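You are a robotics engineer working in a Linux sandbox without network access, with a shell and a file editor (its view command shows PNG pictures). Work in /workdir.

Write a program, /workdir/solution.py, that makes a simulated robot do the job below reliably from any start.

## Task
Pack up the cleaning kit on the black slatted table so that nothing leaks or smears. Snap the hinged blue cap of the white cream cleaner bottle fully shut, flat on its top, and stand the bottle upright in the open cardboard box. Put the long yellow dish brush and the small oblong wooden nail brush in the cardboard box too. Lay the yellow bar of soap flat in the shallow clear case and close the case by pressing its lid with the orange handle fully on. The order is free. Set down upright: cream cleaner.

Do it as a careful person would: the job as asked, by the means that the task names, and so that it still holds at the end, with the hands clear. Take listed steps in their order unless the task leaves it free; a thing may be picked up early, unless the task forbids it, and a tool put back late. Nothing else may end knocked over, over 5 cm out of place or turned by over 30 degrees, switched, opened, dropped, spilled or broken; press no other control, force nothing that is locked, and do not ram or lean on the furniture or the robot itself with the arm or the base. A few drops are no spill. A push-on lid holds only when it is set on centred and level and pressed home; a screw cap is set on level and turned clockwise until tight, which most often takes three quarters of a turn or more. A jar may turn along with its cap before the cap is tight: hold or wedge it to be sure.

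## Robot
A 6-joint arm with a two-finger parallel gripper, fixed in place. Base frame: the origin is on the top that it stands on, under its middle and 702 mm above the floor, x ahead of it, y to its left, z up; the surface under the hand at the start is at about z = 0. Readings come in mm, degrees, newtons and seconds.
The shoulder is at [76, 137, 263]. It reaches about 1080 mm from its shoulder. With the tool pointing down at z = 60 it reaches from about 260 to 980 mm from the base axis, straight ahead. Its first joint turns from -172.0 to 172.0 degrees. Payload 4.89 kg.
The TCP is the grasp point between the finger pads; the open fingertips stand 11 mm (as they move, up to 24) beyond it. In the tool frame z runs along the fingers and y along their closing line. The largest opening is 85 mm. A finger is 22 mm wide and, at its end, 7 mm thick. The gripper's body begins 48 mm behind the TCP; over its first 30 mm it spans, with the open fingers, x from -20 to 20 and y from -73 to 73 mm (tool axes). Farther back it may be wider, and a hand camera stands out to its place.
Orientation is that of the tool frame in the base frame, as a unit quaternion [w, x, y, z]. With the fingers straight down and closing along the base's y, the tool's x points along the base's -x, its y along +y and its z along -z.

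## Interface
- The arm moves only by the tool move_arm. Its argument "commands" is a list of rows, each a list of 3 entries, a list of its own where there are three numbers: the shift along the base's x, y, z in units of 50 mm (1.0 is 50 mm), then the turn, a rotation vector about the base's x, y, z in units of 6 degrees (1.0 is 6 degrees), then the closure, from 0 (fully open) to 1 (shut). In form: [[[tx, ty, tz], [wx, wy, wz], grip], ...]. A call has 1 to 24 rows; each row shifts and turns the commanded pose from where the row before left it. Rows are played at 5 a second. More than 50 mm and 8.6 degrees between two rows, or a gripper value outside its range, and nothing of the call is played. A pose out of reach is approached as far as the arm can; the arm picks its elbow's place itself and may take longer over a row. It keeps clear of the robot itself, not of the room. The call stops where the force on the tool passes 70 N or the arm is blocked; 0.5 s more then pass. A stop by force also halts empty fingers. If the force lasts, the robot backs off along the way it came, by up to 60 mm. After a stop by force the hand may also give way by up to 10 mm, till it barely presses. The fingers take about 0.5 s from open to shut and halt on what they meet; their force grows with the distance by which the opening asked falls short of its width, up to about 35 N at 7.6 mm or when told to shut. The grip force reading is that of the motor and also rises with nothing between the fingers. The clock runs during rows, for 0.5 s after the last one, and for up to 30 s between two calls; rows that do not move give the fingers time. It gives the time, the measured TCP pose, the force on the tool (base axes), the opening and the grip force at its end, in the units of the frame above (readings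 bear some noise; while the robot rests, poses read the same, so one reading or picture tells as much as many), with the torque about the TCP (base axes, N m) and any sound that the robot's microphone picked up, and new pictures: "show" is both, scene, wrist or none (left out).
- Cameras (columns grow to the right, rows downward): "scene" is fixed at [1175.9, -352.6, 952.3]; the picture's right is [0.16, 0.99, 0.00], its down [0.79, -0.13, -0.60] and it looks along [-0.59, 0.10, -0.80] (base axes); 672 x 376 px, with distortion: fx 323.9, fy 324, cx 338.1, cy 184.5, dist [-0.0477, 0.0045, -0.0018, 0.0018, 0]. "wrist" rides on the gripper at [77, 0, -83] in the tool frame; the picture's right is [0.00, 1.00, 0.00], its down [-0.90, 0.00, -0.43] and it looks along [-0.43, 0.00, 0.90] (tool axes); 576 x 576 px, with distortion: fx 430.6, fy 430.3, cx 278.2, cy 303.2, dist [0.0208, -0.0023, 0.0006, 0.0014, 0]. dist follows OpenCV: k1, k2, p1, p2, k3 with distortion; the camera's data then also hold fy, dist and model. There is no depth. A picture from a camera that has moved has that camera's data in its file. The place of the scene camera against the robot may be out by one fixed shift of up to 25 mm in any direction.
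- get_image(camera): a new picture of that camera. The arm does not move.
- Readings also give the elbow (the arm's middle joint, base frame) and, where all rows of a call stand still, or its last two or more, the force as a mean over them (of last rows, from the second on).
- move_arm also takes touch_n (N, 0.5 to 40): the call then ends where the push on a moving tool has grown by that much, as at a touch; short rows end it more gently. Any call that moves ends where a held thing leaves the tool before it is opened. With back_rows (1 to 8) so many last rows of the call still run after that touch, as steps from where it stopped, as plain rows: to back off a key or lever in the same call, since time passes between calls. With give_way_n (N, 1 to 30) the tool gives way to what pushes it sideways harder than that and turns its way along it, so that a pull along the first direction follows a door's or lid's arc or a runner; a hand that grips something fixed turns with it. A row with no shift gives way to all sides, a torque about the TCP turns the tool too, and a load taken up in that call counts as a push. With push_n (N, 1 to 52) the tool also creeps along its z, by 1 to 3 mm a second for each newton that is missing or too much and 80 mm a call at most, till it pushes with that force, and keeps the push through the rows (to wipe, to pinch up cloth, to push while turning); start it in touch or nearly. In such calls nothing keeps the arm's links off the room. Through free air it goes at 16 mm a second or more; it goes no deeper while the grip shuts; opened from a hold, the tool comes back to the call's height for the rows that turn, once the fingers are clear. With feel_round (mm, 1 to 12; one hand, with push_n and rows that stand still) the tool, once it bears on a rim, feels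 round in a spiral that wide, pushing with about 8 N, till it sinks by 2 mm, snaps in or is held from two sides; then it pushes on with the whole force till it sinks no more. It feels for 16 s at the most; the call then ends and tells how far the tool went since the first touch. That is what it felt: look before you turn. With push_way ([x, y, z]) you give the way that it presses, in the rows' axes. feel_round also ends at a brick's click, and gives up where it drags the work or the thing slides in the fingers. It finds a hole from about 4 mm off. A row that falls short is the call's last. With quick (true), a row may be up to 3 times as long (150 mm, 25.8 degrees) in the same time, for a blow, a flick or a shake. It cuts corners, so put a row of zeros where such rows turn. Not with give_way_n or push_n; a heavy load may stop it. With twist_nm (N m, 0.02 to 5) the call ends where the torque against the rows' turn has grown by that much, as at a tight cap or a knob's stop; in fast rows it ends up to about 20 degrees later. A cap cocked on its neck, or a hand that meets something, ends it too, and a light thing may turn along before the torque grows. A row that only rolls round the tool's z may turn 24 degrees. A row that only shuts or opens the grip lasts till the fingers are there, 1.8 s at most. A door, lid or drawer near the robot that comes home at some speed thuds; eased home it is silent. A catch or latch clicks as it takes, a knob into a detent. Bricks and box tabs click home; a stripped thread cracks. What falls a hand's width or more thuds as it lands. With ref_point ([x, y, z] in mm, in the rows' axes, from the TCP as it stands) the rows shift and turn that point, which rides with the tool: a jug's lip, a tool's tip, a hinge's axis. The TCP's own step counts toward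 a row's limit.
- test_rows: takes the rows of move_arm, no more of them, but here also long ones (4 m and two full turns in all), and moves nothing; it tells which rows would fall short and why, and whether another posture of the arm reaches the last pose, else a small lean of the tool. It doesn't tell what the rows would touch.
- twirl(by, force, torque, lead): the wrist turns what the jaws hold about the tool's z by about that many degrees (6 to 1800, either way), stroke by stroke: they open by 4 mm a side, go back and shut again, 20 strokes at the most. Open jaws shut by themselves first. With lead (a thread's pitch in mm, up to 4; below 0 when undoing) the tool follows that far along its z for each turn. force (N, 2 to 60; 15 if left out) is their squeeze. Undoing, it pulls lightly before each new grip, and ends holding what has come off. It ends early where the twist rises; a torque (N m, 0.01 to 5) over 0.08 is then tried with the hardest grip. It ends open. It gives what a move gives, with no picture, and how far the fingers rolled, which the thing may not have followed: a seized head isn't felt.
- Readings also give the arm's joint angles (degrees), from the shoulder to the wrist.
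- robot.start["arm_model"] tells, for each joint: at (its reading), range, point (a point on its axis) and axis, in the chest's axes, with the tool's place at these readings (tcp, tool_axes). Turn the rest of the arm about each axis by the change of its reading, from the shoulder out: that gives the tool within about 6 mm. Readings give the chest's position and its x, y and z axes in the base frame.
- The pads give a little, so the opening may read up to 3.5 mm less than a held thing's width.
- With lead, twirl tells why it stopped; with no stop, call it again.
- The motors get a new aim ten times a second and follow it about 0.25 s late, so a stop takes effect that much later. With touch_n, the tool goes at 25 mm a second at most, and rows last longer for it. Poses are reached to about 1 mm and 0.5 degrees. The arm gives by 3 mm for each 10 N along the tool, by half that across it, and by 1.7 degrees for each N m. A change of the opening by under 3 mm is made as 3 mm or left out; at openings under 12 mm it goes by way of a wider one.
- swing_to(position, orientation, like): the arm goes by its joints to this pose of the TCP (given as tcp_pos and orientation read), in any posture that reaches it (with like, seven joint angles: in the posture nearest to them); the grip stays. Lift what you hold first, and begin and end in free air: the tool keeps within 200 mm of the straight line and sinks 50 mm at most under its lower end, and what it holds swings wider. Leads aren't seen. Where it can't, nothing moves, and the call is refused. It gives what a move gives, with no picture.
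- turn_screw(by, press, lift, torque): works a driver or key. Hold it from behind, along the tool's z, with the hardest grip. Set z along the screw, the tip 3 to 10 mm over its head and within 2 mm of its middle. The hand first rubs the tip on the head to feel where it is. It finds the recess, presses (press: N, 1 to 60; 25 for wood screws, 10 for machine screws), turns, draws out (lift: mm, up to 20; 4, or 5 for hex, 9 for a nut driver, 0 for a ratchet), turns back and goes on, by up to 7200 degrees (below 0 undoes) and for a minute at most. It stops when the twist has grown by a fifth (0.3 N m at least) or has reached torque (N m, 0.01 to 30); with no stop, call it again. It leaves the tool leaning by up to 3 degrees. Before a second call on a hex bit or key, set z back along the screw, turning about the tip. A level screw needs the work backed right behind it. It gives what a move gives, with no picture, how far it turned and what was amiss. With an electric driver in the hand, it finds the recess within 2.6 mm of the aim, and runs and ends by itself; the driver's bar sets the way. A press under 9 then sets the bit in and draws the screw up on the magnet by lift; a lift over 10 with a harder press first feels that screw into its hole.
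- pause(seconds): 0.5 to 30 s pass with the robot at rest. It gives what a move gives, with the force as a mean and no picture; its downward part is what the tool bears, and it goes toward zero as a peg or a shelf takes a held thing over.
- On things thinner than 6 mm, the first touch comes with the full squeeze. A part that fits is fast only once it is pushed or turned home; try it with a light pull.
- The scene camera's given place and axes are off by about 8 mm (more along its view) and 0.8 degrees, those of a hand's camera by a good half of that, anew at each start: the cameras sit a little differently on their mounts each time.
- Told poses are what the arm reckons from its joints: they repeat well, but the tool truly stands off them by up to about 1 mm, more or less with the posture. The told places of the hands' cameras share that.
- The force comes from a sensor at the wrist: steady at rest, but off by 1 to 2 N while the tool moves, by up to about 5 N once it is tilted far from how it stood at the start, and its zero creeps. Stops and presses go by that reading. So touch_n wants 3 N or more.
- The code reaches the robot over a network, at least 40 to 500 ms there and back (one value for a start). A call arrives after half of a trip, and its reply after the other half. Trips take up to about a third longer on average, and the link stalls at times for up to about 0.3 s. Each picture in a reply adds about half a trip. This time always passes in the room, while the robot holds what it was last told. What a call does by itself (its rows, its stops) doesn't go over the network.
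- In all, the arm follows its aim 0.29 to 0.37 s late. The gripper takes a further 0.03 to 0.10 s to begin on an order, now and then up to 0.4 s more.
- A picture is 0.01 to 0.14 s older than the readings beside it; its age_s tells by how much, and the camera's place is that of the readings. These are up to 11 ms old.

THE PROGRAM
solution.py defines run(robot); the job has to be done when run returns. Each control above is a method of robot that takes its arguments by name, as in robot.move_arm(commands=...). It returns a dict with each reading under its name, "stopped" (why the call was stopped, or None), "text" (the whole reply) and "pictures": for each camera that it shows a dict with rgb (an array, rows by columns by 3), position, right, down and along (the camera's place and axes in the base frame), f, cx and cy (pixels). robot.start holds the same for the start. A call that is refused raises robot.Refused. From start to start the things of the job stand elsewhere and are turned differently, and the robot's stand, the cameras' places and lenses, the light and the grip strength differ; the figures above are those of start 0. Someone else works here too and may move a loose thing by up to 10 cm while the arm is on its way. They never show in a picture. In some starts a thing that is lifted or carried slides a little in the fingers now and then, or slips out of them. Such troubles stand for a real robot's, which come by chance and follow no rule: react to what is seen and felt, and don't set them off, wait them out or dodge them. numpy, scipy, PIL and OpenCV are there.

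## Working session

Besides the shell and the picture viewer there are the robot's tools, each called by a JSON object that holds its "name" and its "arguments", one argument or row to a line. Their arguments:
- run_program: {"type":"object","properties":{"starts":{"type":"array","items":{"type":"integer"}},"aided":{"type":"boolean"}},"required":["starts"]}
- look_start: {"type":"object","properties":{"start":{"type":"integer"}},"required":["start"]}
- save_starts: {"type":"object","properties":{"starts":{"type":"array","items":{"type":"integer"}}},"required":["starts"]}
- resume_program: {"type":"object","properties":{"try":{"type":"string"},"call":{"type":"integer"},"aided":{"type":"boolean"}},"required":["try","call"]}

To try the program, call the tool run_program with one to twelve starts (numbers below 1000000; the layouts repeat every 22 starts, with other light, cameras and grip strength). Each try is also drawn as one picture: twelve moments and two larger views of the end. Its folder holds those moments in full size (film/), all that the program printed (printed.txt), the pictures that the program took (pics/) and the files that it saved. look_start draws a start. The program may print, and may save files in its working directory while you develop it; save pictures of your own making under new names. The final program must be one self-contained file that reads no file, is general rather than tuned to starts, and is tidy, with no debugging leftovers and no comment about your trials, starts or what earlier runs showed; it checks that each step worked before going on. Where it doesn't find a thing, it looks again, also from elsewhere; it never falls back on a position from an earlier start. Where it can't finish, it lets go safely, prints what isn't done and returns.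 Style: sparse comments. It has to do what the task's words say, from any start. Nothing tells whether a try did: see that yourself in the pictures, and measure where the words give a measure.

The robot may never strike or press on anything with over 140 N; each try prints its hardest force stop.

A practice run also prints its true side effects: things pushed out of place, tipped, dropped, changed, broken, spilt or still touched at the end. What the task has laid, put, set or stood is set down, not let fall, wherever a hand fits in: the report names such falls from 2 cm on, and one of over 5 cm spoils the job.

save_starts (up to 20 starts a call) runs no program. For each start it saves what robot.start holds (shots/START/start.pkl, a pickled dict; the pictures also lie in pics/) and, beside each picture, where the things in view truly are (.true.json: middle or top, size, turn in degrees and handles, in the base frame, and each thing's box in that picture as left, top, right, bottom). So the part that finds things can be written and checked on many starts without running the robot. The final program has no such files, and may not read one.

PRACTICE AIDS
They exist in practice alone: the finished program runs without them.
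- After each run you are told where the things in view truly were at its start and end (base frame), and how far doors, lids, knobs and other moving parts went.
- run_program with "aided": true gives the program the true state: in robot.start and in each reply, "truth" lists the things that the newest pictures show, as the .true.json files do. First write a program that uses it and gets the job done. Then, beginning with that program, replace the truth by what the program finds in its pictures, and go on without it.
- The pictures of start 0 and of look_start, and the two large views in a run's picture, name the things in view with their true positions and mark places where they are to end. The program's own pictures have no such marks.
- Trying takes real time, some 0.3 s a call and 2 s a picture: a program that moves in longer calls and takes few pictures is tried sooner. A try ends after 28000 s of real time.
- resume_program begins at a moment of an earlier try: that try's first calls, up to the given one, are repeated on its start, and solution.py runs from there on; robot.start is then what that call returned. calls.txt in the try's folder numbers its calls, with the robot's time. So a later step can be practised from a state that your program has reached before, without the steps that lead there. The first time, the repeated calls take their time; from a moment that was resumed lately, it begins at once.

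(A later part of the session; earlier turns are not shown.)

{"name": "run_program", "arguments": {
  "starts": [45,53,28,30,55,56,57,58,59,60,61,62]
}}

```text
start 45: the program ran to its end; ended at 5896 s after 1779 calls; force stops 0; side effects: none; picture: runs/026_start45/film.png
truly, at the start (base frame, mm): cream cleaner flip lid middle [498.0, -34.0, 224.0], turned to 110.0 degrees (shut 0.0, open 150.0); cream cleaner middle [522.0, -54.0, 103.0], turned 50.0 degrees; carton top [821.0, -11.0, 6.0], turned -50.0 degrees; dish brush middle [257.0, -232.0, 20.0], turned -45.0 degrees; dispatch carton middle [820.0, -14.0, 65.0], turned -50.0 degrees; nail brush middle [534.0, -180.0, 17.0], turned 48.0 degrees; bar of soap middle [366.0, -223.0, 15.0], turned -66.0 degrees; clear case top [709.0, -274.0, 4.0], turned -52.0 degrees; clear case middle [709.0, -274.0, 17.0], turned -52.0 degrees; laundry brush middle [399.0, 202.0, 36.0], turned 50.0 degrees; laundry brush sleeve middle [397.0, 200.0, 16.0]; flat brush middle [376.0, 92.0, 13.0], turned 34.0 degrees; flat brush sleeve middle [373.0, 91.0, 8.0]; ladle sleeve middle [369.0, 266.0, 9.0]
truly, at the end (base frame, mm): cream cleaner flip lid middle [522.0, -54.0, 210.0], turned to -0.0 degrees (shut 0.0, open 150.0); cream cleaner middle [522.0, -54.0, 103.0], turned 50.0 degrees; dish brush middle [817.0, -9.0, 26.0], turned -55.0 degrees; dispatch carton middle [820.0, -14.0, 65.0], turned -50.0 degrees; nail brush middle [534.0, -180.0, 17.0], turned 48.0 degrees; bar of soap middle [366.0, -223.0, 15.0], turned -66.0 degrees; clear case top [709.0, -274.0, 4.0], turned -52.0 degrees; clear case middle [709.0, -274.0, 17.0], turned -52.0 degrees
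truly, parts that move: cream cleaner flip lid turns from 0 (shut) to 150 (open) degrees: 110 at the start, -0 to 110 on the way, -0 at the end; case handle turns from 0 (shut) to 180 (open) degrees: -0 at the start, -0 to -0 on the way, -0 at the end

Setback in packing the nail brush: the nail brush is not where it was
Setback in packing the nail brush: the box was not found
Setback in laying the soap in the case: the case was not found
Setback in laying the soap in the case: the case was not found
Setback in laying the soap in the case: the case was not found
Setback in packing the nail brush: the box was not found
Setback in packing the nail brush: the box was not found
Setback in packing the nail brush: the box was not found
Setback in laying the soap in the case: the case was not found
Setback in laying the soap in the case: the case was not found
Setback in laying the soap in the case: the case was not found
Setback in packing the nail brush: the box was not found
Setback in packing the nail brush: the box was not found
Setback in packing the nail brush: the box was not found
Setback in standing the bottle in the box: the box was not found
Setback in standing the bottle in the box: the box was not found
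Setback in standing the bottle in the box: the box was not found
Setback in laying the soap in the case: the case was not found
Setback in laying the soap in the case: the case was not found
Setback in laying the soap in the case: the case was not found
Setback in packing the nail brush: the box was not found
Setback in packing the nail brush: the box was not found
Setback in packing the nail brush: the box was not found
Setback in standing the bottle in the box: the box was not found
Setback in standing the bottle in the box: the box was not found
Setback in standing the bottle in the box: the box was not found
Setback in laying the soap in the case: the case was not found
Setback in laying the soap in the case: the case was not found
Setback in laying the soap in the case: the case was not found
Setback in packing the nail brush: the box was not found
Setback in packing the nail brush: the box was not found
Setback in packing the nail brush: the box was not found
Setback in standing the bottle in the box: the box was not found
Setback in standing the bottle in the box: the box was not found
Setback in standing the bottle in the box: the box was not found
Setback in laying the soap in the case: the case was not found
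Setback in laying the soap in the case: the case was not found
Setback in laying the soap in the case: the case was not found
Not done: packing the nail brush; standing the bottle in the box; laying the soap in the case; closing the case; making sure of the packed bottle and its cap

start 53: the program ran to its end; ended at 506 s after 225 calls; force stops 0; side effects: none; picture: runs/026_start53/film.png
truly, at the start (base frame, mm): cream cleaner flip lid middle [570.0, -40.0, 224.0], turned to 110.0 degrees (shut 0.0, open 150.0); cream cleaner middle [598.0, -29.0, 103.0], turned 111.0 degrees; carton top [806.0, -155.0, 6.0], turned -45.0 degrees; dish brush middle [181.0, -376.0, 20.0], turned 82.0 degrees; dispatch carton middle [806.0, -159.0, 65.0], turned -45.0 degrees; nail brush middle [450.0, -377.0, 17.0], turned 140.0 degrees; bar of soap middle [448.0, -203.0, 15.0], turned -39.0 degrees; clear case top [679.0, -332.0, 4.0], turned -43.0 degrees; clear case middle [679.0, -332.0, 17.0], turned -43.0 degrees; laundry brush middle [363.0, 96.0, 36.0], turned 50.0 degrees; flat brush middle [340.0, -14.0, 13.0], turned 34.0 degrees; flat brush sleeve middle [338.0, -15.0, 8.0]; laundry brush sleeve middle [362.0, 94.0, 16.0]; shoe brush sleeve middle [498.0, 178.0, 12.0]
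truly, at the end (base frame, mm): cream cleaner flip lid middle [720.0, -139.0, 216.0], turned to -0.0 degrees (shut 0.0, open 150.0); cream cleaner middle [719.0, -139.0, 109.0], turned 136.0 degrees; carton top [806.0, -155.0, 6.0], turned -45.0 degrees; dish brush middle [833.0, -131.0, 26.0], turned 137.0 degrees; dispatch carton middle [806.0, -159.0, 65.0], turned -45.0 degrees; nail brush middle [844.0, -227.0, 23.0], turned 157.0 degrees; bar of soap middle [677.0, -331.0, 19.0], turned -13.0 degrees; clear case top [678.0, -332.0, 4.0], turned -44.0 degrees; clear case middle [678.0, -332.0, 17.0], turned -44.0 degrees; clear case lid middle [677.0, -334.0, 35.0], turned -44.0 degrees; case handle middle [666.0, -346.0, 43.0], turned to 0.2 degrees (shut 0.0, open 180.0); utensil crock middle [1047.0, -311.0, 80.0], turned -45.0 degrees
truly, parts that move: cream cleaner flip lid turns from 0 (shut) to 150 (open) degrees: 110 at the start, -0 to 110 on the way, -0 at the end; case handle turns from 0 (shut) to 180 (open) degrees: -0 at the start, -0 to 0.4 on the way, 0.2 at the end
Setback in shutting the cap: the bottle is not where it was
Setback in closing the case: it slipped out of the fingers
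The cleaning kit is packed.

start 28: the program ran to its end; ended at 438 s after 182 calls; force stops 0; side effects: none; picture: runs/026_start28/film.png
truly, at the start (base frame, mm): cream cleaner flip lid middle [559.0, -4.0, 224.0], turned to 110.0 degrees (shut 0.0, open 150.0); cream cleaner middle [540.0, 20.0, 103.0], turned -142.0 degrees; carton top [806.0, -85.0, 6.0], turned -45.0 degrees; dish brush middle [280.0, -393.0, 20.0], turned -53.0 degrees; dispatch carton middle [806.0, -88.0, 65.0], turned -45.0 degrees; nail brush middle [423.0, -112.0, 17.0], turned 28.0 degrees; bar of soap middle [372.0, -259.0, 15.0], turned -155.0 degrees; clear case top [635.0, -345.0, 4.0], turned 151.0 degrees; clear case middle [635.0, -345.0, 17.0], turned 151.0 degrees
truly, at the end (base frame, mm): cream cleaner flip lid middle [759.0, -98.0, 216.0], turned to -0.0 degrees (shut 0.0, open 150.0); cream cleaner middle [759.0, -98.0, 109.0], turned 134.0 degrees; carton top [806.0, -84.0, 6.0], turned -45.0 degrees; dish brush middle [813.0, -59.0, 26.0], turned -32.0 degrees; dispatch carton middle [806.0, -88.0, 65.0], turned -45.0 degrees; nail brush middle [848.0, -157.0, 23.0], turned -22.0 degrees; bar of soap middle [635.0, -347.0, 19.0], turned -179.0 degrees; clear case top [635.0, -345.0, 4.0], turned 150.0 degrees; clear case middle [635.0, -345.0, 17.0], turned 150.0 degrees; utensil crock middle [1047.0, -240.0, 80.0], turned -45.0 degrees; clear case lid middle [634.0, -347.0, 35.0], turned -30.0 degrees; case handle middle [626.0, -361.0, 43.0], turned to 0.5 degrees (shut 0.0, open 180.0)
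truly, parts that move: cream cleaner flip lid turns from 0 (shut) to 150 (open) degrees: 110 at the start, 0 to 110 on the way, -0 at the end; case handle turns from 0 (shut) to 180 (open) degrees: -0 at the start, -0 to 0.9 on the way, 0.5 at the end
The cleaning kit is packed.

start 30: the program ran to its end; ended at 459 s after 209 calls; force stops 0; side effects: none; picture: runs/026_start30/film.png
truly, at the start (base frame, mm): cream cleaner flip lid middle [389.0, 5.0, 224.0], turned to 110.0 degrees (shut 0.0, open 150.0); cream cleaner middle [393.0, -25.0, 103.0], turned 7.0 degrees; carton top [763.0, -19.0, 6.0], turned 128.0 degrees; dish brush middle [166.0, -373.0, 20.0], turned 141.0 degrees; dispatch carton middle [764.0, -15.0, 65.0], turned 128.0 degrees; nail brush middle [356.0, -281.0, 17.0], turned 54.0 degrees; bar of soap middle [496.0, -174.0, 15.0], turned 72.0 degrees; clear case top [672.0, -318.0, 4.0], turned -45.0 degrees; clear case middle [672.0, -318.0, 17.0], turned -45.0 degrees
truly, at the end (base frame, mm): cream cleaner flip lid middle [714.0, -11.0, 216.0], turned to -0.0 degrees (shut 0.0, open 150.0); cream cleaner middle [714.0, -11.0, 109.0], turned -21.0 degrees; carton top [763.0, -19.0, 6.0], turned 128.0 degrees; dish brush middle [778.0, 9.0, 26.0], turned 136.0 degrees; dispatch carton middle [764.0, -15.0, 65.0], turned 128.0 degrees; nail brush middle [793.0, -93.0, 23.0], turned -30.0 degrees; bar of soap middle [671.0, -317.0, 19.0], turned 105.0 degrees; clear case top [672.0, -317.0, 4.0], turned -45.0 degrees; clear case middle [672.0, -317.0, 17.0], turned -45.0 degrees; clear case lid middle [670.0, -319.0, 35.0], turned -45.0 degrees; case handle middle [659.0, -330.0, 43.0], turned to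 0.5 degrees (shut 0.0, open 180.0)
truly, parts that move: cream cleaner flip lid turns from 0 (shut) to 150 (open) degrees: 110 at the start, -0 to 110 on the way, -0 at the end; case handle turns from 0 (shut) to 180 (open) degrees: -0 at the start, -0 to 0.9 on the way, 0.5 at the end
Setback in standing the bottle in the box: it slipped out of the fingers
The cleaning kit is packed.

start 55: the program ran to its end; ended at 437 s after 181 calls; force stops 0; side effects: none; picture: runs/026_start55/film.png
truly, at the start (base frame, mm): cream cleaner flip lid middle [653.0, -70.0, 224.0], turned to 110.0 degrees (shut 0.0, open 150.0); cream cleaner middle [682.0, -61.0, 103.0], turned 106.0 degrees; carton top [972.0, -136.0, 6.0], turned -38.0 degrees; dish brush middle [465.0, -486.0, 20.0], turned 84.0 degrees; dispatch carton middle [972.0, -140.0, 65.0], turned -38.0 degrees; nail brush middle [412.0, -296.0, 17.0], turned 136.0 degrees; bar of soap middle [574.0, -218.0, 15.0], turned -176.0 degrees; clear case top [808.0, -340.0, 4.0], turned -32.0 degrees; clear case middle [808.0, -340.0, 17.0], turned -32.0 degrees
truly, at the end (base frame, mm): cream cleaner flip lid middle [875.0, -125.0, 216.0], turned to -0.0 degrees (shut 0.0, open 150.0); cream cleaner middle [875.0, -125.0, 109.0], turned 141.0 degrees; carton top [972.0, -136.0, 6.0], turned -38.0 degrees; dish brush middle [984.0, -101.0, 26.0], turned 150.0 degrees; dispatch carton middle [972.0, -139.0, 65.0], turned -38.0 degrees; nail brush middle [998.0, -195.0, 23.0], turned -172.0 degrees; bar of soap middle [809.0, -340.0, 19.0], turned 178.0 degrees; clear case top [809.0, -340.0, 4.0], turned -32.0 degrees; clear case middle [809.0, -340.0, 17.0], turned -32.0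 degrees; clear case lid middle [808.0, -342.0, 35.0], turned -32.0 degrees; case handle middle [800.0, -355.0, 42.0], turned to 0.1 degrees (shut 0.0, open 180.0)
truly, parts that move: cream cleaner flip lid turns from 0 (shut) to 150 (open) degrees: 110 at the start, 0 to 110 on the way, -0 at the end; case handle turns from 0 (shut) to 180 (open) degrees: -0 at the start, -0 to 0.6 on the way, 0.1 at the end
The cleaning kit is packed.

start 56: the program ran to its end; ended at 502 s after 194 calls; force stops 0; side effects: none; picture: runs/026_start56/film.png
truly, at the start (base frame, mm): cream cleaner flip lid middle [475.0, 38.0, 224.0], turned to 110.0 degrees (shut 0.0, open 150.0); cream cleaner middle [498.0, 17.0, 103.0], turned 48.0 degrees; carton top [882.0, -70.0, 6.0], turned -55.0 degrees; dish brush middle [398.0, -419.0, 20.0], turned 157.0 degrees; dispatch carton middle [881.0, -74.0, 65.0], turned -55.0 degrees; nail brush middle [488.0, -287.0, 17.0], turned -170.0 degrees; bar of soap middle [401.0, -220.0, 15.0], turned 84.0 degrees; clear case top [743.0, -318.0, 4.0], turned -45.0 degrees; clear case middle [743.0, -318.0, 17.0], turned -45.0 degrees
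truly, at the end (base frame, mm): cream cleaner flip lid middle [824.0, -67.0, 216.0], turned to -0.0 degrees (shut 0.0, open 150.0); cream cleaner middle [824.0, -67.0, 109.0], turned -57.0 degrees; carton top [883.0, -70.0, 6.0], turned -55.0 degrees; dish brush middle [906.0, -55.0, 26.0], turned 134.0 degrees; dispatch carton middle [881.0, -74.0, 65.0], turned -55.0 degrees; nail brush middle [908.0, -147.0, 23.0], turned 147.0 degrees; bar of soap middle [742.0, -316.0, 19.0], turned 105.0 degrees; clear case top [742.0, -317.0, 4.0], turned -46.0 degrees; clear case middle [742.0, -317.0, 17.0], turned -46.0 degrees; clear case lid middle [741.0, -319.0, 35.0], turned -45.0 degrees; case handle middle [730.0, -330.0, 43.0], turned to 0.3 degrees (shut 0.0, open 180.0); utensil crock middle [1117.0, -240.0, 80.0], turned -45.0 degrees
truly, parts that move: cream cleaner flip lid turns from 0 (shut) to 150 (open) degrees: 110 at the start, -0 to 110 on the way, -0 at the end; case handle turns from 0 (shut) to 180 (open) degrees: -0 at the start, -0 to 0.5 on the way, 0.3 at the end
The cleaning kit is packed.

start 57: the program ran to its end; ended at 443 s after 185 calls; force stops 0; side effects: none; picture: runs/026_start57/film.png
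truly, at the start (base frame, mm): cream cleaner flip lid middle [695.0, -46.0, 224.0], turned to 110.0 degrees (shut 0.0, open 150.0); cream cleaner middle [722.0, -60.0, 103.0], turned 62.0 degrees; carton top [994.0, -113.0, 6.0], turned -42.0 degrees; dish brush middle [287.0, -345.0, 20.0], turned -170.0 degrees; dispatch carton middle [993.0, -117.0, 65.0], turned -42.0 degrees; nail brush middle [400.0, -521.0, 17.0], turned 100.0 degrees; bar of soap middle [580.0, -309.0, 15.0], turned 20.0 degrees; clear case top [859.0, -340.0, 4.0], turned -37.0 degrees; clear case middle [859.0, -340.0, 17.0], turned -37.0 degrees
truly, at the end (base frame, mm): cream cleaner flip lid middle [908.0, -85.0, 216.0], turned to -0.0 degrees (shut 0.0, open 150.0); cream cleaner middle [908.0, -85.0, 109.0], turned -39.0 degrees; carton top [993.0, -113.0, 6.0], turned -42.0 degrees; dish brush middle [1009.0, -80.0, 26.0], turned 141.0 degrees; dispatch carton middle [993.0, -117.0, 65.0], turned -42.0 degrees; nail brush middle [1015.0, -174.0, 23.0], turned 3.0 degrees; bar of soap middle [859.0, -341.0, 19.0], turned -6.0 degrees; clear case top [859.0, -341.0, 4.0], turned -37.0 degrees; clear case middle [859.0, -341.0, 17.0], turned -37.0 degrees; clear case lid middle [858.0, -343.0, 35.0], turned -37.0 degrees; case handle middle [849.0, -356.0, 43.0], turned to 0.3 degrees (shut 0.0, open 180.0); utensil crock middle [1188.0, -311.0, 80.0], turned -45.0 degrees
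truly, parts that move: cream cleaner flip lid turns from 0 (shut) to 150 (open) degrees: 110 at the start, -0 to 110 on the way, -0 at the end; case handle turns from 0 (shut) to 180 (open) degrees: -0 at the start, -0 to 0.5 on the way, 0.3 at the end
The cleaning kit is packed.

start 58: the program ran to its end; ended at 466 s after 192 calls; force stops 0; side effects: none; picture: runs/026_start58/film.png
truly, at the start (base frame, mm): cream cleaner flip lid middle [572.0, -114.0, 224.0], turned to 110.0 degrees (shut 0.0, open 150.0); cream cleaner middle [549.0, -95.0, 103.0], turned -130.0 degrees; carton top [955.0, -136.0, 6.0], turned 42.0 degrees; dish brush middle [297.0, -318.0, 20.0], turned 125.0 degrees; dispatch carton middle [959.0, -137.0, 65.0], turned 42.0 degrees; nail brush middle [483.0, -473.0, 17.0], turned 169.0 degrees; bar of soap middle [492.0, -250.0, 15.0], turned 120.0 degrees; clear case top [813.0, -400.0, 4.0], turned 132.0 degrees; clear case middle [813.0, -400.0, 17.0], turned 132.0 degrees; laundry brush middle [505.0, 96.0, 36.0], turned 50.0 degrees; laundry brush sleeve middle [503.0, 94.0, 16.0]; flat brush middle [482.0, -14.0, 13.0], turned 34.0 degrees
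truly, at the end (base frame, mm): cream cleaner flip lid middle [887.0, -132.0, 216.0], turned to -0.0 degrees (shut 0.0, open 150.0); cream cleaner middle [888.0, -133.0, 109.0], turned -136.0 degrees; carton top [955.0, -136.0, 6.0], turned 42.0 degrees; dish brush middle [982.0, -166.0, 26.0], turned -152.0 degrees; dispatch carton middle [959.0, -137.0, 65.0], turned 42.0 degrees; nail brush middle [995.0, -65.0, 23.0], turned -162.0 degrees; bar of soap middle [813.0, -401.0, 19.0], turned 102.0 degrees; clear case top [814.0, -401.0, 4.0], turned 132.0 degrees; clear case middle [814.0, -401.0, 17.0], turned 132.0 degrees; clear case lid middle [812.0, -403.0, 35.0], turned -48.0 degrees; case handle middle [801.0, -414.0, 43.0], turned to 0.4 degrees (shut 0.0, open 180.0)
truly, parts that move: cream cleaner flip lid turns from 0 (shut) to 150 (open) degrees: 110 at the start, -0 to 110 on the way, -0 at the end; case handle turns from 0 (shut) to 180 (open) degrees: -0 at the start, -0 to 0.9 on the way, 0.4 at the end
The cleaning kit is packed.

start 59: the program ran to its end; ended at 489 s after 187 calls; force stops 0; side effects: none; picture: runs/026_start59/film.png
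truly, at the start (base frame, mm): cream cleaner flip lid middle [441.0, 42.0, 224.0], turned to 110.0 degrees (shut 0.0, open 150.0); cream cleaner middle [436.0, 12.0, 103.0], turned -9.0 degrees; carton top [758.0, 20.0, 6.0], turned -44.0 degrees; dish brush middle [225.0, -250.0, 20.0], turned 176.0 degrees; dispatch carton middle [758.0, 17.0, 65.0], turned -44.0 degrees; nail brush middle [336.0, -418.0, 17.0], turned -78.0 degrees; bar of soap middle [390.0, -136.0, 15.0], turned 157.0 degrees; clear case top [688.0, -300.0, 4.0], turned 126.0 degrees; clear case middle [688.0, -300.0, 17.0], turned 126.0 degrees
truly, at the end (base frame, mm): cream cleaner flip lid middle [712.0, 24.0, 216.0], turned to -0.0 degrees (shut 0.0, open 150.0); cream cleaner middle [712.0, 25.0, 109.0], turned -11.0 degrees; dish brush middle [783.0, 45.0, 26.0], turned 144.0 degrees; dispatch carton middle [758.0, 17.0, 65.0], turned -44.0 degrees; nail brush middle [798.0, -50.0, 23.0], turned -22.0 degrees; bar of soap middle [688.0, -300.0, 19.0], turned 155.0 degrees; clear case top [688.0, -301.0, 4.0], turned 126.0 degrees; clear case middle [688.0, -301.0, 17.0], turned 126.0 degrees
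truly, parts that move: cream cleaner flip lid turns from 0 (shut) to 150 (open) degrees: 110 at the start, -0 to 110 on the way, -0 at the end; case handle turns from 0 (shut) to 180 (open) degrees: -0 at the start, -0 to 0.4 on the way, 0.2 at the end
The cleaning kit is packed.

start 60: the program ran to its end; ended at 466 s after 194 calls; force stops 0; side effects: none; picture: runs/026_start60/film.png
truly, at the start (base frame, mm): cream cleaner flip lid middle [510.0, -103.0, 224.0], turned to 110.0 degrees (shut 0.0, open 150.0); cream cleaner middle [520.0, -132.0, 103.0], turned 18.0 degrees; dish brush middle [408.0, -416.0, 20.0], turned -62.0 degrees; dispatch carton middle [773.0, 32.0, 65.0], turned 129.0 degrees; nail brush middle [292.0, -496.0, 17.0], turned -144.0 degrees; bar of soap middle [403.0, -247.0, 15.0], turned -45.0 degrees; clear case top [671.0, -298.0, 4.0], turned -56.0 degrees; clear case middle [671.0, -298.0, 17.0], turned -56.0 degrees
truly, at the end (base frame, mm): cream cleaner flip lid middle [715.0, 28.0, 216.0], turned to -0.0 degrees (shut 0.0, open 150.0); cream cleaner middle [715.0, 28.0, 109.0], turned -55.0 degrees; carton top [772.0, 28.0, 6.0], turned 129.0 degrees; dish brush middle [786.0, 52.0, 26.0], turned -39.0 degrees; dispatch carton middle [773.0, 32.0, 65.0], turned 129.0 degrees; nail brush middle [803.0, -47.0, 23.0], turned 152.0 degrees; bar of soap middle [670.0, -297.0, 19.0], turned -27.0 degrees; clear case top [671.0, -299.0, 4.0], turned -57.0 degrees; clear case middle [671.0, -299.0, 17.0], turned -57.0 degrees; clear case lid middle [670.0, -300.0, 35.0], turned -57.0 degrees; case handle middle [657.0, -309.0, 43.0], turned to 0.6 degrees (shut 0.0, open 180.0); shoe brush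 sleeve middle [534.0, 213.0, 12.0]
truly, parts that move: cream cleaner flip lid turns from 0 (shut) to 150 (open) degrees: 110 at the start, -0 to 110 on the way, -0 at the end; case handle turns from 0 (shut) to 180 (open) degrees: -0 at the start, -0 to 0.6 on the way, 0.6 at the end
Setback in packing the nail brush: the nail brush is not where it was
The cleaning kit is packed.

start 61: the program ran to its end; ended at 481 s after 210 calls; force stops 0; side effects: none; picture: runs/026_start61/film.png
truly, at the start (base frame, mm): cream cleaner flip lid middle [713.0, 114.0, 224.0], turned to 110.0 degrees (shut 0.0, open 150.0); cream cleaner middle [688.0, 133.0, 103.0], turned -126.0 degrees; carton top [839.0, -39.0, 6.0], turned -54.0 degrees; dish brush middle [291.0, -266.0, 20.0], turned 17.0 degrees; dispatch carton middle [838.0, -43.0, 65.0], turned -54.0 degrees; nail brush middle [436.0, -370.0, 17.0], turned 164.0 degrees; bar of soap middle [547.0, -185.0, 15.0], turned 111.0 degrees; clear case top [743.0, -318.0, 4.0], turned -45.0 degrees; clear case middle [743.0, -318.0, 17.0], turned -45.0 degrees
truly, at the end (base frame, mm): cream cleaner flip lid middle [780.0, -40.0, 216.0], turned to -0.0 degrees (shut 0.0, open 150.0); cream cleaner middle [779.0, -40.0, 109.0], turned 127.0 degrees; carton top [839.0, -39.0, 6.0], turned -54.0 degrees; dish brush middle [851.0, -17.0, 26.0], turned -41.0 degrees; dispatch carton middle [838.0, -42.0, 65.0], turned -54.0 degrees; nail brush middle [865.0, -119.0, 23.0], turned 148.0 degrees; bar of soap middle [742.0, -318.0, 19.0], turned 105.0 degrees; clear case top [742.0, -319.0, 4.0], turned -45.0 degrees; clear case middle [742.0, -319.0, 17.0], turned -45.0 degrees; clear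 case lid middle [741.0, -321.0, 35.0], turned -45.0 degrees; case handle middle [730.0, -332.0, 46.0], turned to 12.8 degrees (shut 0.0, open 180.0)
truly, parts that move: cream cleaner flip lid turns from 0 (shut) to 150 (open) degrees: 110 at the start, 0 to 110 on the way, -0 at the end; case handle turns from 0 (shut) to 180 (open) degrees: -0 at the start, -0 to 14.8 on the way, 12.8 at the end
Setback in closing the case: it slipped out of the fingers
The cleaning kit is packed.

start 62: the program ran to its end; ended at 485 s after 210 calls; force stops 0; side effects: none; picture: runs/026_start62/film.png
truly, at the start (base frame, mm): cream cleaner flip lid middle [546.0, 49.0, 224.0], turned to 110.0 degrees (shut 0.0, open 150.0); cream cleaner middle [576.0, 46.0, 103.0], turned 84.0 degrees; carton top [806.0, -85.0, 6.0], turned -45.0 degrees; dish brush middle [184.0, -246.0, 20.0], turned -133.0 degrees; dispatch carton middle [806.0, -88.0, 65.0], turned -45.0 degrees; nail brush middle [279.0, -320.0, 17.0], turned -101.0 degrees; bar of soap middle [411.0, -221.0, 15.0], turned 63.0 degrees; clear case top [672.0, -318.0, 4.0], turned -45.0 degrees; clear case middle [672.0, -318.0, 17.0], turned -45.0 degrees
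truly, at the end (base frame, mm): cream cleaner flip lid middle [754.0, -85.0, 216.0], turned to -0.0 degrees (shut 0.0, open 150.0); cream cleaner middle [754.0, -85.0, 109.0], turned 99.0 degrees; carton top [806.0, -85.0, 6.0], turned -45.0 degrees; dish brush middle [818.0, -49.0, 26.0], turned 141.0 degrees; dispatch carton middle [806.0, -88.0, 65.0], turned -45.0 degrees; nail brush middle [843.0, -159.0, 23.0], turned -23.0 degrees; bar of soap middle [669.0, -318.0, 19.0], turned 105.0 degrees; clear case top [672.0, -319.0, 4.0], turned -45.0 degrees; clear case middle [672.0, -319.0, 17.0], turned -45.0 degrees; clear case lid middle [670.0, -321.0, 35.0], turned -45.0 degrees; case handle middle [659.0, -332.0, 43.0], turned to 0.3 degrees (shut 0.0, open 180.0); utensil crock middle [1047.0, -240.0, 80.0], turned -45.0 degrees
truly, parts that move: cream cleaner flip lid turns from 0 (shut) to 150 (open) degrees: 110 at the start, -0 to 110 on the way, -0 at the end; case handle turns from 0 (shut) to 180 (open) degrees: -0 at the start, -0 to 4.5 on the way, 0.3 at the end
Setback in packing the nail brush: it slipped out of the fingers
The cleaning kit is packed.
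```

```bash
cd /workdir/runs/026_start45 && head -70 dev.txt | cut -c1-190; ls; cat ../../w/lg.py
```

```text
#17 t73 take_stock [ -0.4 -14.8  -6.7  -1.2   0.1  -0.4] box 0.80 bottle 0.69 lid 0.71 soap 0.82 dish brush 0.91 nail brush 0.80
#18 t80 search bottle (516.7 -58.0 0.0 y-38.8 p-0 r-0 sw117 s0.98)  
#20 t85 still_there bottle False d=[ 7.7 -1.6] dyaw -2.5 s0.96 
  !! #20 shut_cap [] the bottle is not where it was
#27 t96 search bottle (520.1 -60.0 0.0 y-39.4 p-0 r-0 sw117 s0.99)  
#29 t101 still_there bottle True d=[ 3.4 -2.4] dyaw -0.9 s0.97 
#31 t106 still_there bottle True d=[ 4.1 -3. ] dyaw 2.3 s0.98 
      #38 ['heard: click']  [524.1 -62.9 239. ] open 0.0
#41 t127 press snapped True z 239.0
#44 t133 search bottle (519.1 -59.5 0.0 y142.4 p-0 r-0 sw0 s0.89)  
#44 t133 shut_cap DONE height 7.8 
#45 t137 search box None  
#48 t144 search_anyhow box None  
#51 t156 search_anyhow box (825.1 -12.8 0.0 y130.6 p-0 r-0 sw0 s0.70)  
#54 t166 search_anyhow box None  
#63 t204 search_anyhow box (827.6 -9.6 0.0 y130.4 p-0 r-0 sw0 s0.80)  
#66 t216 search_anyhow box None  
#69 t228 search_anyhow box (821.0 -16.2 0.0 y-49.9 p-0 r-0 sw0 s0.79)  
#72 t238 search_anyhow box None  
#81 t270 search_anyhow box (821.2 -12.9 0.0 y-48.4 p-0 r-0 sw0 s0.82)  
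#84 t280 search_anyhow box None  
#87 t292 search_anyhow box (825.6 -11.6 0.0 y130.5 p-0 r-0 sw0 s0.70)  
#90 t302 search_anyhow box None  
  !! #90 pack ['nail brush'] the box was not found
#99 t317 search box None  
#102 t325 search_anyhow box None  
#105 t336 search_anyhow box (824.8 -12.3 0.0 y130.1 p-0 r-0 sw0 s0.71)  
#108 t347 search_anyhow box None  
#117 t385 search_anyhow box (827.9 -9.9 0.0 y130.3 p-0 r-0 sw0 s0.80)  
#120 t396 search_anyhow box (817.3 -7.3 0.0 y-49.4 p-0 r-0 sw0 s0.55)  
#121 t400 search nail brush (531.3 -180.8 0.0 y48.1 p0 r0 sw0 s0.88)  
#123 t406 still_there nail brush False d=[-9.8 -3.6] dyaw 0.1 s0.83 
  !! #123 grasp ['nail brush'] the nail brush is not where it was
  !! #123 pick ['nail brush'] the nail brush is not where it was
  !! #123 pack ['nail brush'] the nail brush is not where it was
#133 t424 search box None  
#136 t432 search_anyhow box None  
#139 t444 search_anyhow box (824.8 -10.9 0.0 y130.0 p-0 r-0 sw0 s0.71)  
#142 t454 search_anyhow box None  
#151 t492 search_anyhow box (827.5 -10.3 0.0 y130.2 p-0 r-0 sw0 s0.81)  
#154 t503 search_anyhow box None  
#157 t515 search_anyhow box (820.6 -16.1 0.0 y-49.8 p-0 r-0 sw0 s0.78)  
#160 t525 search_anyhow box None  
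#169 t557 search_anyhow box (820.7 -12.3 0.0 y-48.6 p-0 r-0 sw0 s0.81)  
#172 t568 search_anyhow box None  
#175 t579 search_anyhow box (825.2 -12.1 0.0 y130.2 p-0 r-0 sw0 s0.70)  
#178 t590 search_anyhow box None  
  !! #178 pack ['nail brush'] the box was not found
#187 t605 search box None  
#190 t613 search_anyhow box None  
#193 t625 search_anyhow box (824.3 -12.6 0.0 y130.9 p-0 r-0 sw0 s0.69)  
#196 t635 search_anyhow box None  
#205 t673 search_anyhow box (827.9 -10.4 0.0 y130.1 p-0 r-0 sw0 s0.81)  
#208 t685 search_anyhow box None  
#211 t697 search_anyhow box (821.0 -16.8 0.0 y-49.8 p-0 r-0 sw0 s0.78)  
#214 t707 search_anyhow box (815.7 -8.5 0.0 y-49.9 p-0 r-0 sw0 s0.55)  
#215 t712 search dish brush (255.3 -233.4 0.0 y-45.2 p0 r0 sw0 s0.93)  
#217 t717 still_there dish brush True d=[-0.7 -0.2] dyaw -0.1 s0.99 
#222 t727 still_there dish brush True d=[ 2.9 -0.6] dyaw -0.2 s0.86 
#224 t731 grasp dish brush open 18.7 pose [ 262.6 -240.6   32.2  -45.3    0.    -0.3] local [10.3  0.1 32.2]
#227 t742 target_moved no
#227 t742 bring [821.5 -17.   38.2 -56.1   0.   -0.3] held  
#230 t755 lower -0.2
#236 t765 still_there dish brush True d=[-3.2 -1.6] dyaw 0.2 s1.00 
#236 t765 pack dish brush DONE 
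#248 t810 search_anyhow case None  
#256 t842 search_anyhow case None  
  !! #256 pack ['soap'] the case was not found
#274 t895 search_anyhow case None  
#282 t927 search_anyhow case None  
calls.txt
dev.txt
film
film.png
log.pkl
log1.pkl
log10.pkl
log11.pkl
log12.pkl
log13.pkl
log14.pkl
log15.pkl
log16.pkl
log17.pkl
log18.pkl
log19.pkl
log2.pkl
log20.pkl
log21.pkl
log22.pkl
log3.pkl
log4.pkl
log5.pkl
log6.pkl
log7.pkl
log8.pkl
log9.pkl
pics
printed.txt
solution.py
import pickle, cv2, numpy as np, sys
def load(d):
    import glob
    L = sum((pickle.load(open(p,'rb')) for p in sorted(glob.glob(f'/workdir/runs/{d}/log*.pkl'))), [])
    for r in L:
        r['pictures']['wrist']['rgb'] = cv2.imdecode(r['pictures']['wrist']['rgb'], 1)
    return L
def sheet(ims, out, cols=3, size=480):
    ims=[cv2.resize(i,(size,size),interpolation=cv2.INTER_AREA) for i in ims]
    while len(ims)%cols: ims.append(np.zeros_like(ims[0]))
    cv2.imwrite(out, np.vstack([np.hstack(ims[k:k+cols]) for k in range(0,len(ims),cols)])[...,::-1])
if __name__=='__main__':
    L=load(sys.argv[1]); a,b=int(sys.argv[2]),int(sys.argv[3]); ims=[]
    for r in L:
        if a<=r['call']<=b:
            im=r['pictures']['wrist']['rgb'].copy(); cv2.putText(im,'#%d'%r['call'],(5,25),0,0.8,(0,255,0),2); ims.append(im)
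    sheet(ims,'/workdir/w/sheet.png',int(sys.argv[4]) if len(sys.argv)>4 else 3, int(sys.argv[5]) if len(sys.argv)>5 else 480)
```

```bash
cd /workdir/runs && head -12 025_start45/dev.txt | cut -c1-170; for d in 02[3-6]_*; do echo $d $(head -3 $d/dev.txt | grep take_stock | cut -c1-200); done; cd ../w; python lg.py 026_start45 0 48 5 384
```

```text
#9 t38 take_stock [ 2.2 -2.1  6.2  0.3 -0.2 -0.4] box 0.93 bottle 0.97 lid 0.91 soap 0.87 dish brush 0.92 nail brush 0.86 case 0.82
#10 t48 search bottle (522.6 -54.0 0.0 y-39.5 p-0 r-0 sw110 s0.98)  
#12 t53 still_there bottle True d=[-0.1 -0.8] dyaw 0.7 s0.97 
#14 t58 still_there bottle True d=[-0.2 -0.5] dyaw 1.3 s0.75 
      #22 ['heard: click']  [526.9 -57.6 238.9] open 0.0
#25 t80 press snapped True z 239.0
#28 t87 search bottle (522.4 -54.0 0.0 y140.8 p-0 r-0 sw0 s0.89)  
#28 t87 shut_cap DONE height 7.9 
#29 t90 search box (820.6 -10.2 0.0 y130.0 p-0 r-0 sw0 s0.97)  
#30 t94 search nail brush (534.2 -180.7 0.0 y48.2 p0 r0 sw0 s0.97)  
#33 t106 still_there nail brush True d=[-1.6  0.6] dyaw 0.1 s0.98 
#38 t115 still_there nail brush True d=[-2.9  0.5] dyaw -0.3 s0.85 
023_start23 #10 t41 take_stock [ 1.6 0.7 -0.9 -0.7 -0.6 0.1] box 0.93 bottle 0.96 lid 0.93 soap 0.87 dish brush 0.91 nail brush 0.88 case 0.84
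023_start24 #10 t42 take_stock [ 4.5 4.6 1.8 -0.2 -0.2 -0.1] box 0.76 bottle 0.94 lid 0.89 soap 0.93 dish brush 0.88 nail brush 0.83 case 0.83
023_start25 #10 t40 take_stock [ 0. -1.7 3.5 0.3 0.4 -0.1] box 0.77 bottle 0.95 lid 0.89 soap 0.89 dish brush 0.93 nail brush 0.87 case 0.83
023_start26 #9 t35 take_stock [ 3. 3. 2.1 -0.5 -0.1 0.4] box 0.89 bottle 0.92 lid 0.84 soap 0.88 dish brush 0.76 nail brush 0.87 case 0.74
023_start27 #10 t39 take_stock [ 3.1 0.2 -4.8 0.2 -0. -0.3] box 0.92 bottle 0.95 lid 0.88 soap 0.87 dish brush 0.92 nail brush 0.83 case 0.71
023_start28 #10 t40 take_stock [ 4.1 -5.3 3.5 0. -0.1 -0.1] box 0.91 bottle 0.91 lid 0.88 soap 0.89 dish brush 0.93 nail brush 0.90 case 0.88
023_start29 #10 t38 take_stock [ 2.9 3.8 9.7 -0.5 -0.1 -0.3] box 0.78 bottle 0.96 lid 0.88 soap 0.94 dish brush 0.89 nail brush 0.83 case 0.68
023_start30 #10 t38 take_stock [ 2. 5.6 3.3 0.1 -0.3 0.3] box 0.94 bottle 0.95 lid 0.87 soap 0.86 dish brush 0.86 nail brush 0.87 case 0.90
023_start31 #9 t36 take_stock [ 0.9 4.1 0.8 -0.2 0.3 -0.3] box 0.86 bottle 0.94 lid 0.84 soap 0.90 dish brush 0.86 nail brush 0.87 case 0.87
023_start35 #10 t40 take_stock [ 2.7 1. 9.3 0.2 0. -0.3] box 0.95 bottle 0.96 lid 0.94 soap 0.84 dish brush 0.93 nail brush 0.76 case 0.75
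024_start22 #10 t40 take_stock [-5.2 5.6 2.7 -0.4 0.1 -0.3] box 0.86 bottle 0.63 lid 0.88 soap 0.88 dish brush 0.85 nail brush 0.87 case 0.84
024_start30 #9 t35 take_stock [ 1.6 5.6 4.5 0.2 -0.3 0.4] box 0.94 bottle 0.95 lid 0.88 soap 0.89 dish brush 0.88 nail brush 0.87 case 0.89
024_start32 #9 t36 take_stock [-0.9 -5.3 -7.5 -0.2 0.5 0.1] box 0.95 bottle 0.96 lid 0.87 soap 0.88 dish brush 0.91 nail brush 0.84 case 0.64
024_start33 #9 t37 take_stock [ 2.1 -1.8 -0.4 0.1 -0.5 -0.2] box 0.89 bottle 0.78 lid 0.92 soap 0.90 dish brush 0.82 nail brush 0.88 case 0.68
024_start34 #9 t37 take_stock [-1. 2.2 0.2 -0.1 -0.4 -0.1] box 0.96 bottle 0.94 lid 0.88 soap 0.90 dish brush 0.93 nail brush 0.88 case 0.66
024_start35 #9 t37 take_stock [ 2.3 1.1 9.8 0.2 0.1 -0.3] box 0.95 bottle 0.96 lid 0.93 soap 0.84 dish brush 0.94 nail brush 0.75 case 0.72
024_start36 #9 t36 take_stock [ 0.1 -2. -6.9 0. 0.5 -0.1] box 0.96 bottle 0.94 lid 0.94 soap 0.88 dish brush 0.93 nail brush 0.73 case 0.86
024_start37 #10 t44 take_stock [-4.3 2.8 3.4 -0.2 0.2 -0.1] box 0.84 bottle 0.93 lid 0.88 soap 0.87 dish brush 0.84 nail brush 0.84 case 0.81
024_start38 #9 t36 take_stock [ 5.6 4.4 7.1 -0.3 0. -0.1] box 0.95 bottle 0.95 lid 0.83 soap 0.90 dish brush 0.95 nail brush 0.54 case 0.81
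024_start39 #10 t43 take_stock [ 3.5 -2.1 -8.2 -0. 0.1 -0.2] box 0.90 bottle 0.96 lid 0.90 soap 0.91 dish brush 0.86 nail brush 0.86 case 0.79
024_start40 #9 t37 take_stock [ 1.3 4.9 -0.9 -0. 0.1 0.1] box 0.93 bottle 0.94 lid 0.88 soap 0.89 dish brush 0.94 nail brush 0.83 case 0.84
024_start41 #10 t39 take_stock [ 0.9 0.5 -4.6 0.2 -0.1 -0.3] box 0.90 bottle 0.94 lid 0.94 soap 0.82 dish brush 0.92 nail brush 0.77 case 0.72
025_start42 #9 t34 take_stock [-1.9 2.4 10.4 0.3 0.3 0.1] box 0.92 bottle 0.95 lid 0.90 soap 0.93 dish brush 0.91 nail brush 0.84 case 0.76
025_start43 #9 t37 take_stock [ 0.6 2.2 1. -0.4 -0.1 -0. ] box 0.89 bottle 0.88 lid 0.84 soap 0.91 dish brush 0.92 nail brush 0.87 case 0.83
025_start45 #9 t38 take_stock [ 2.2 -2.1 6.2 0.3 -0.2 -0.4] box 0.93 bottle 0.97 lid 0.91 soap 0.87 dish brush 0.92 nail brush 0.86 case 0.82
025_start46 #9 t35 take_stock [ 3. 0.3 -4.2 0.3 -0. 0.1] box 0.91 bottle 0.94 lid 0.89 soap 0.90 dish brush 0.96 nail brush 0.76 case 0.81
025_start47 #10 t38 take_stock [-0.2 6. 2.1 0.1 0.3 0.1] box 0.92 bottle 0.95 lid 0.93 soap 0.90 dish brush 0.92 nail brush 0.86 case 0.68
025_start48 #10 t38 take_stock [ 6. -1.7 5.7 -0.2 -0.1 0. ] box 0.93 bottle 0.94 lid 0.88 soap 0.94 dish brush 0.79 nail brush 0.90 case 0.84
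025_start49 #10 t38 take_stock [ 3.9 6. 2.3 -0.1 -0.3 0.1] box 0.92 bottle 0.96 lid 0.89 soap 0.88 dish brush 0.92 nail brush 0.83 case 0.76
025_start50 #9 t36 take_stock [-3.1 -2.7 -1.1 0.1 -0.3 0.2] box 0.94 bottle 0.93 lid 0.89 soap 0.87 dish brush 0.93 nail brush 0.88 case 0.77
025_start51 #9 t38 take_stock [ 0.4 2.2 -2.1 -0.4 -0. 0.1] box 0.95 bottle 0.97 lid 0.91 soap 0.90 dish brush 0.89 nail brush 0.78 case 0.71
025_start52 #10 t40 take_stock [ 3.9 -2.7 0.9 -0.5 -0.1 -0.3] box 0.89 bottle 0.96 lid 0.85 soap 0.89 dish brush 0.87 nail brush 0.88 case 0.85
025_start53 #9 t35 take_stock [ 0.5 -1.2 0.2 -0.1 0.1 0.1] box 0.87 bottle 0.94 lid 0.84 soap 0.93 dish brush 0.84 nail brush 0.86 case 0.88
025_start54 #10 t38 take_stock [ 0.5 -3.4 -2. -0.3 0.3 -0.1] box 0.95 bottle 0.96 lid 0.89 soap 0.91 dish brush 0.91 nail brush 0.85 case 0.53
026_start28 #10 t39 take_stock [ 2.9 -5.4 4. 0. 0.1 -0.1] box 0.91 bottle 0.91 lid 0.88 soap 0.89 dish brush 0.95 nail brush 0.90 case 0.87
026_start30 #10 t37 take_stock [ 1.9 4.8 2.7 0. -0.3 0.3] box 0.93 bottle 0.95 lid 0.87 soap 0.88 dish brush 0.86 nail brush 0.85 case 0.85
026_start45 #17 t73 take_stock [ -0.4 -14.8 -6.7 -1.2 0.1 -0.4] box 0.80 bottle 0.69 lid 0.71 soap 0.82 dish brush 0.91 nail brush 0.80
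026_start53 #9 t35 take_stock [ 1.5 -0.8 1.1 -0. -0. 0.1] box 0.88 bottle 0.95 lid 0.84 soap 0.92 dish brush 0.85 nail brush 0.86 case 0.85
026_start55 #10 t38 take_stock [ 0.4 -1.4 -1.2 -0.1 0.1 0. ] box 0.91 bottle 0.80 lid 0.94 soap 0.90 dish brush 0.82 nail brush 0.87 case 0.76
026_start56 #9 t38 take_stock [-0.3 -5. -6.4 -0.1 0.2 0.2] box 0.96 bottle 0.93 lid 0.91 soap 0.91 dish brush 0.94 nail brush 0.86 case 0.77
026_start57 #9 t35 take_stock [ 1.1 -0.8 9.5 0.1 0.1 0.4] box 0.94 bottle 0.96 lid 0.90 soap 0.86 dish brush 0.89 nail brush 0.79 case 0.74
026_start58 #9 t36 take_stock [ 1.8 0.9 4. -0.4 -0.4 -0.2] box 0.98 bottle 0.96 lid 0.94 soap 0.89 dish brush 0.92 nail brush 0.80 case 0.76
026_start59 #10 t42 take_stock [ 1.3 0.9 -3.3 -0.2 0. -0.6] box 0.90 bottle 0.94 lid 0.90 soap 0.88 dish brush 0.78 nail brush 0.80 case 0.86
026_start60 #9 t36 take_stock [ 3.7 5.9 0.5 0.5 -0.1 0.2] box 0.96 bottle 0.96 lid 0.85 soap 0.87 dish brush 0.91 nail brush 0.52 case 0.87
026_start61 #10 t38 take_stock [ -0.3 3.4 -11.8 -0.4 0. 0.5] box 0.93 bottle 0.95 lid 0.93 soap 0.88 dish brush 0.85 nail brush 0.83 case 0.80
026_start62 #10 t38 take_stock [-3. -0.6 -1. -0.3 0.5 -0.2] box 0.81 bottle 0.93 lid 0.88 soap 0.92 dish brush 0.95 nail brush 0.82 case 0.84
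```

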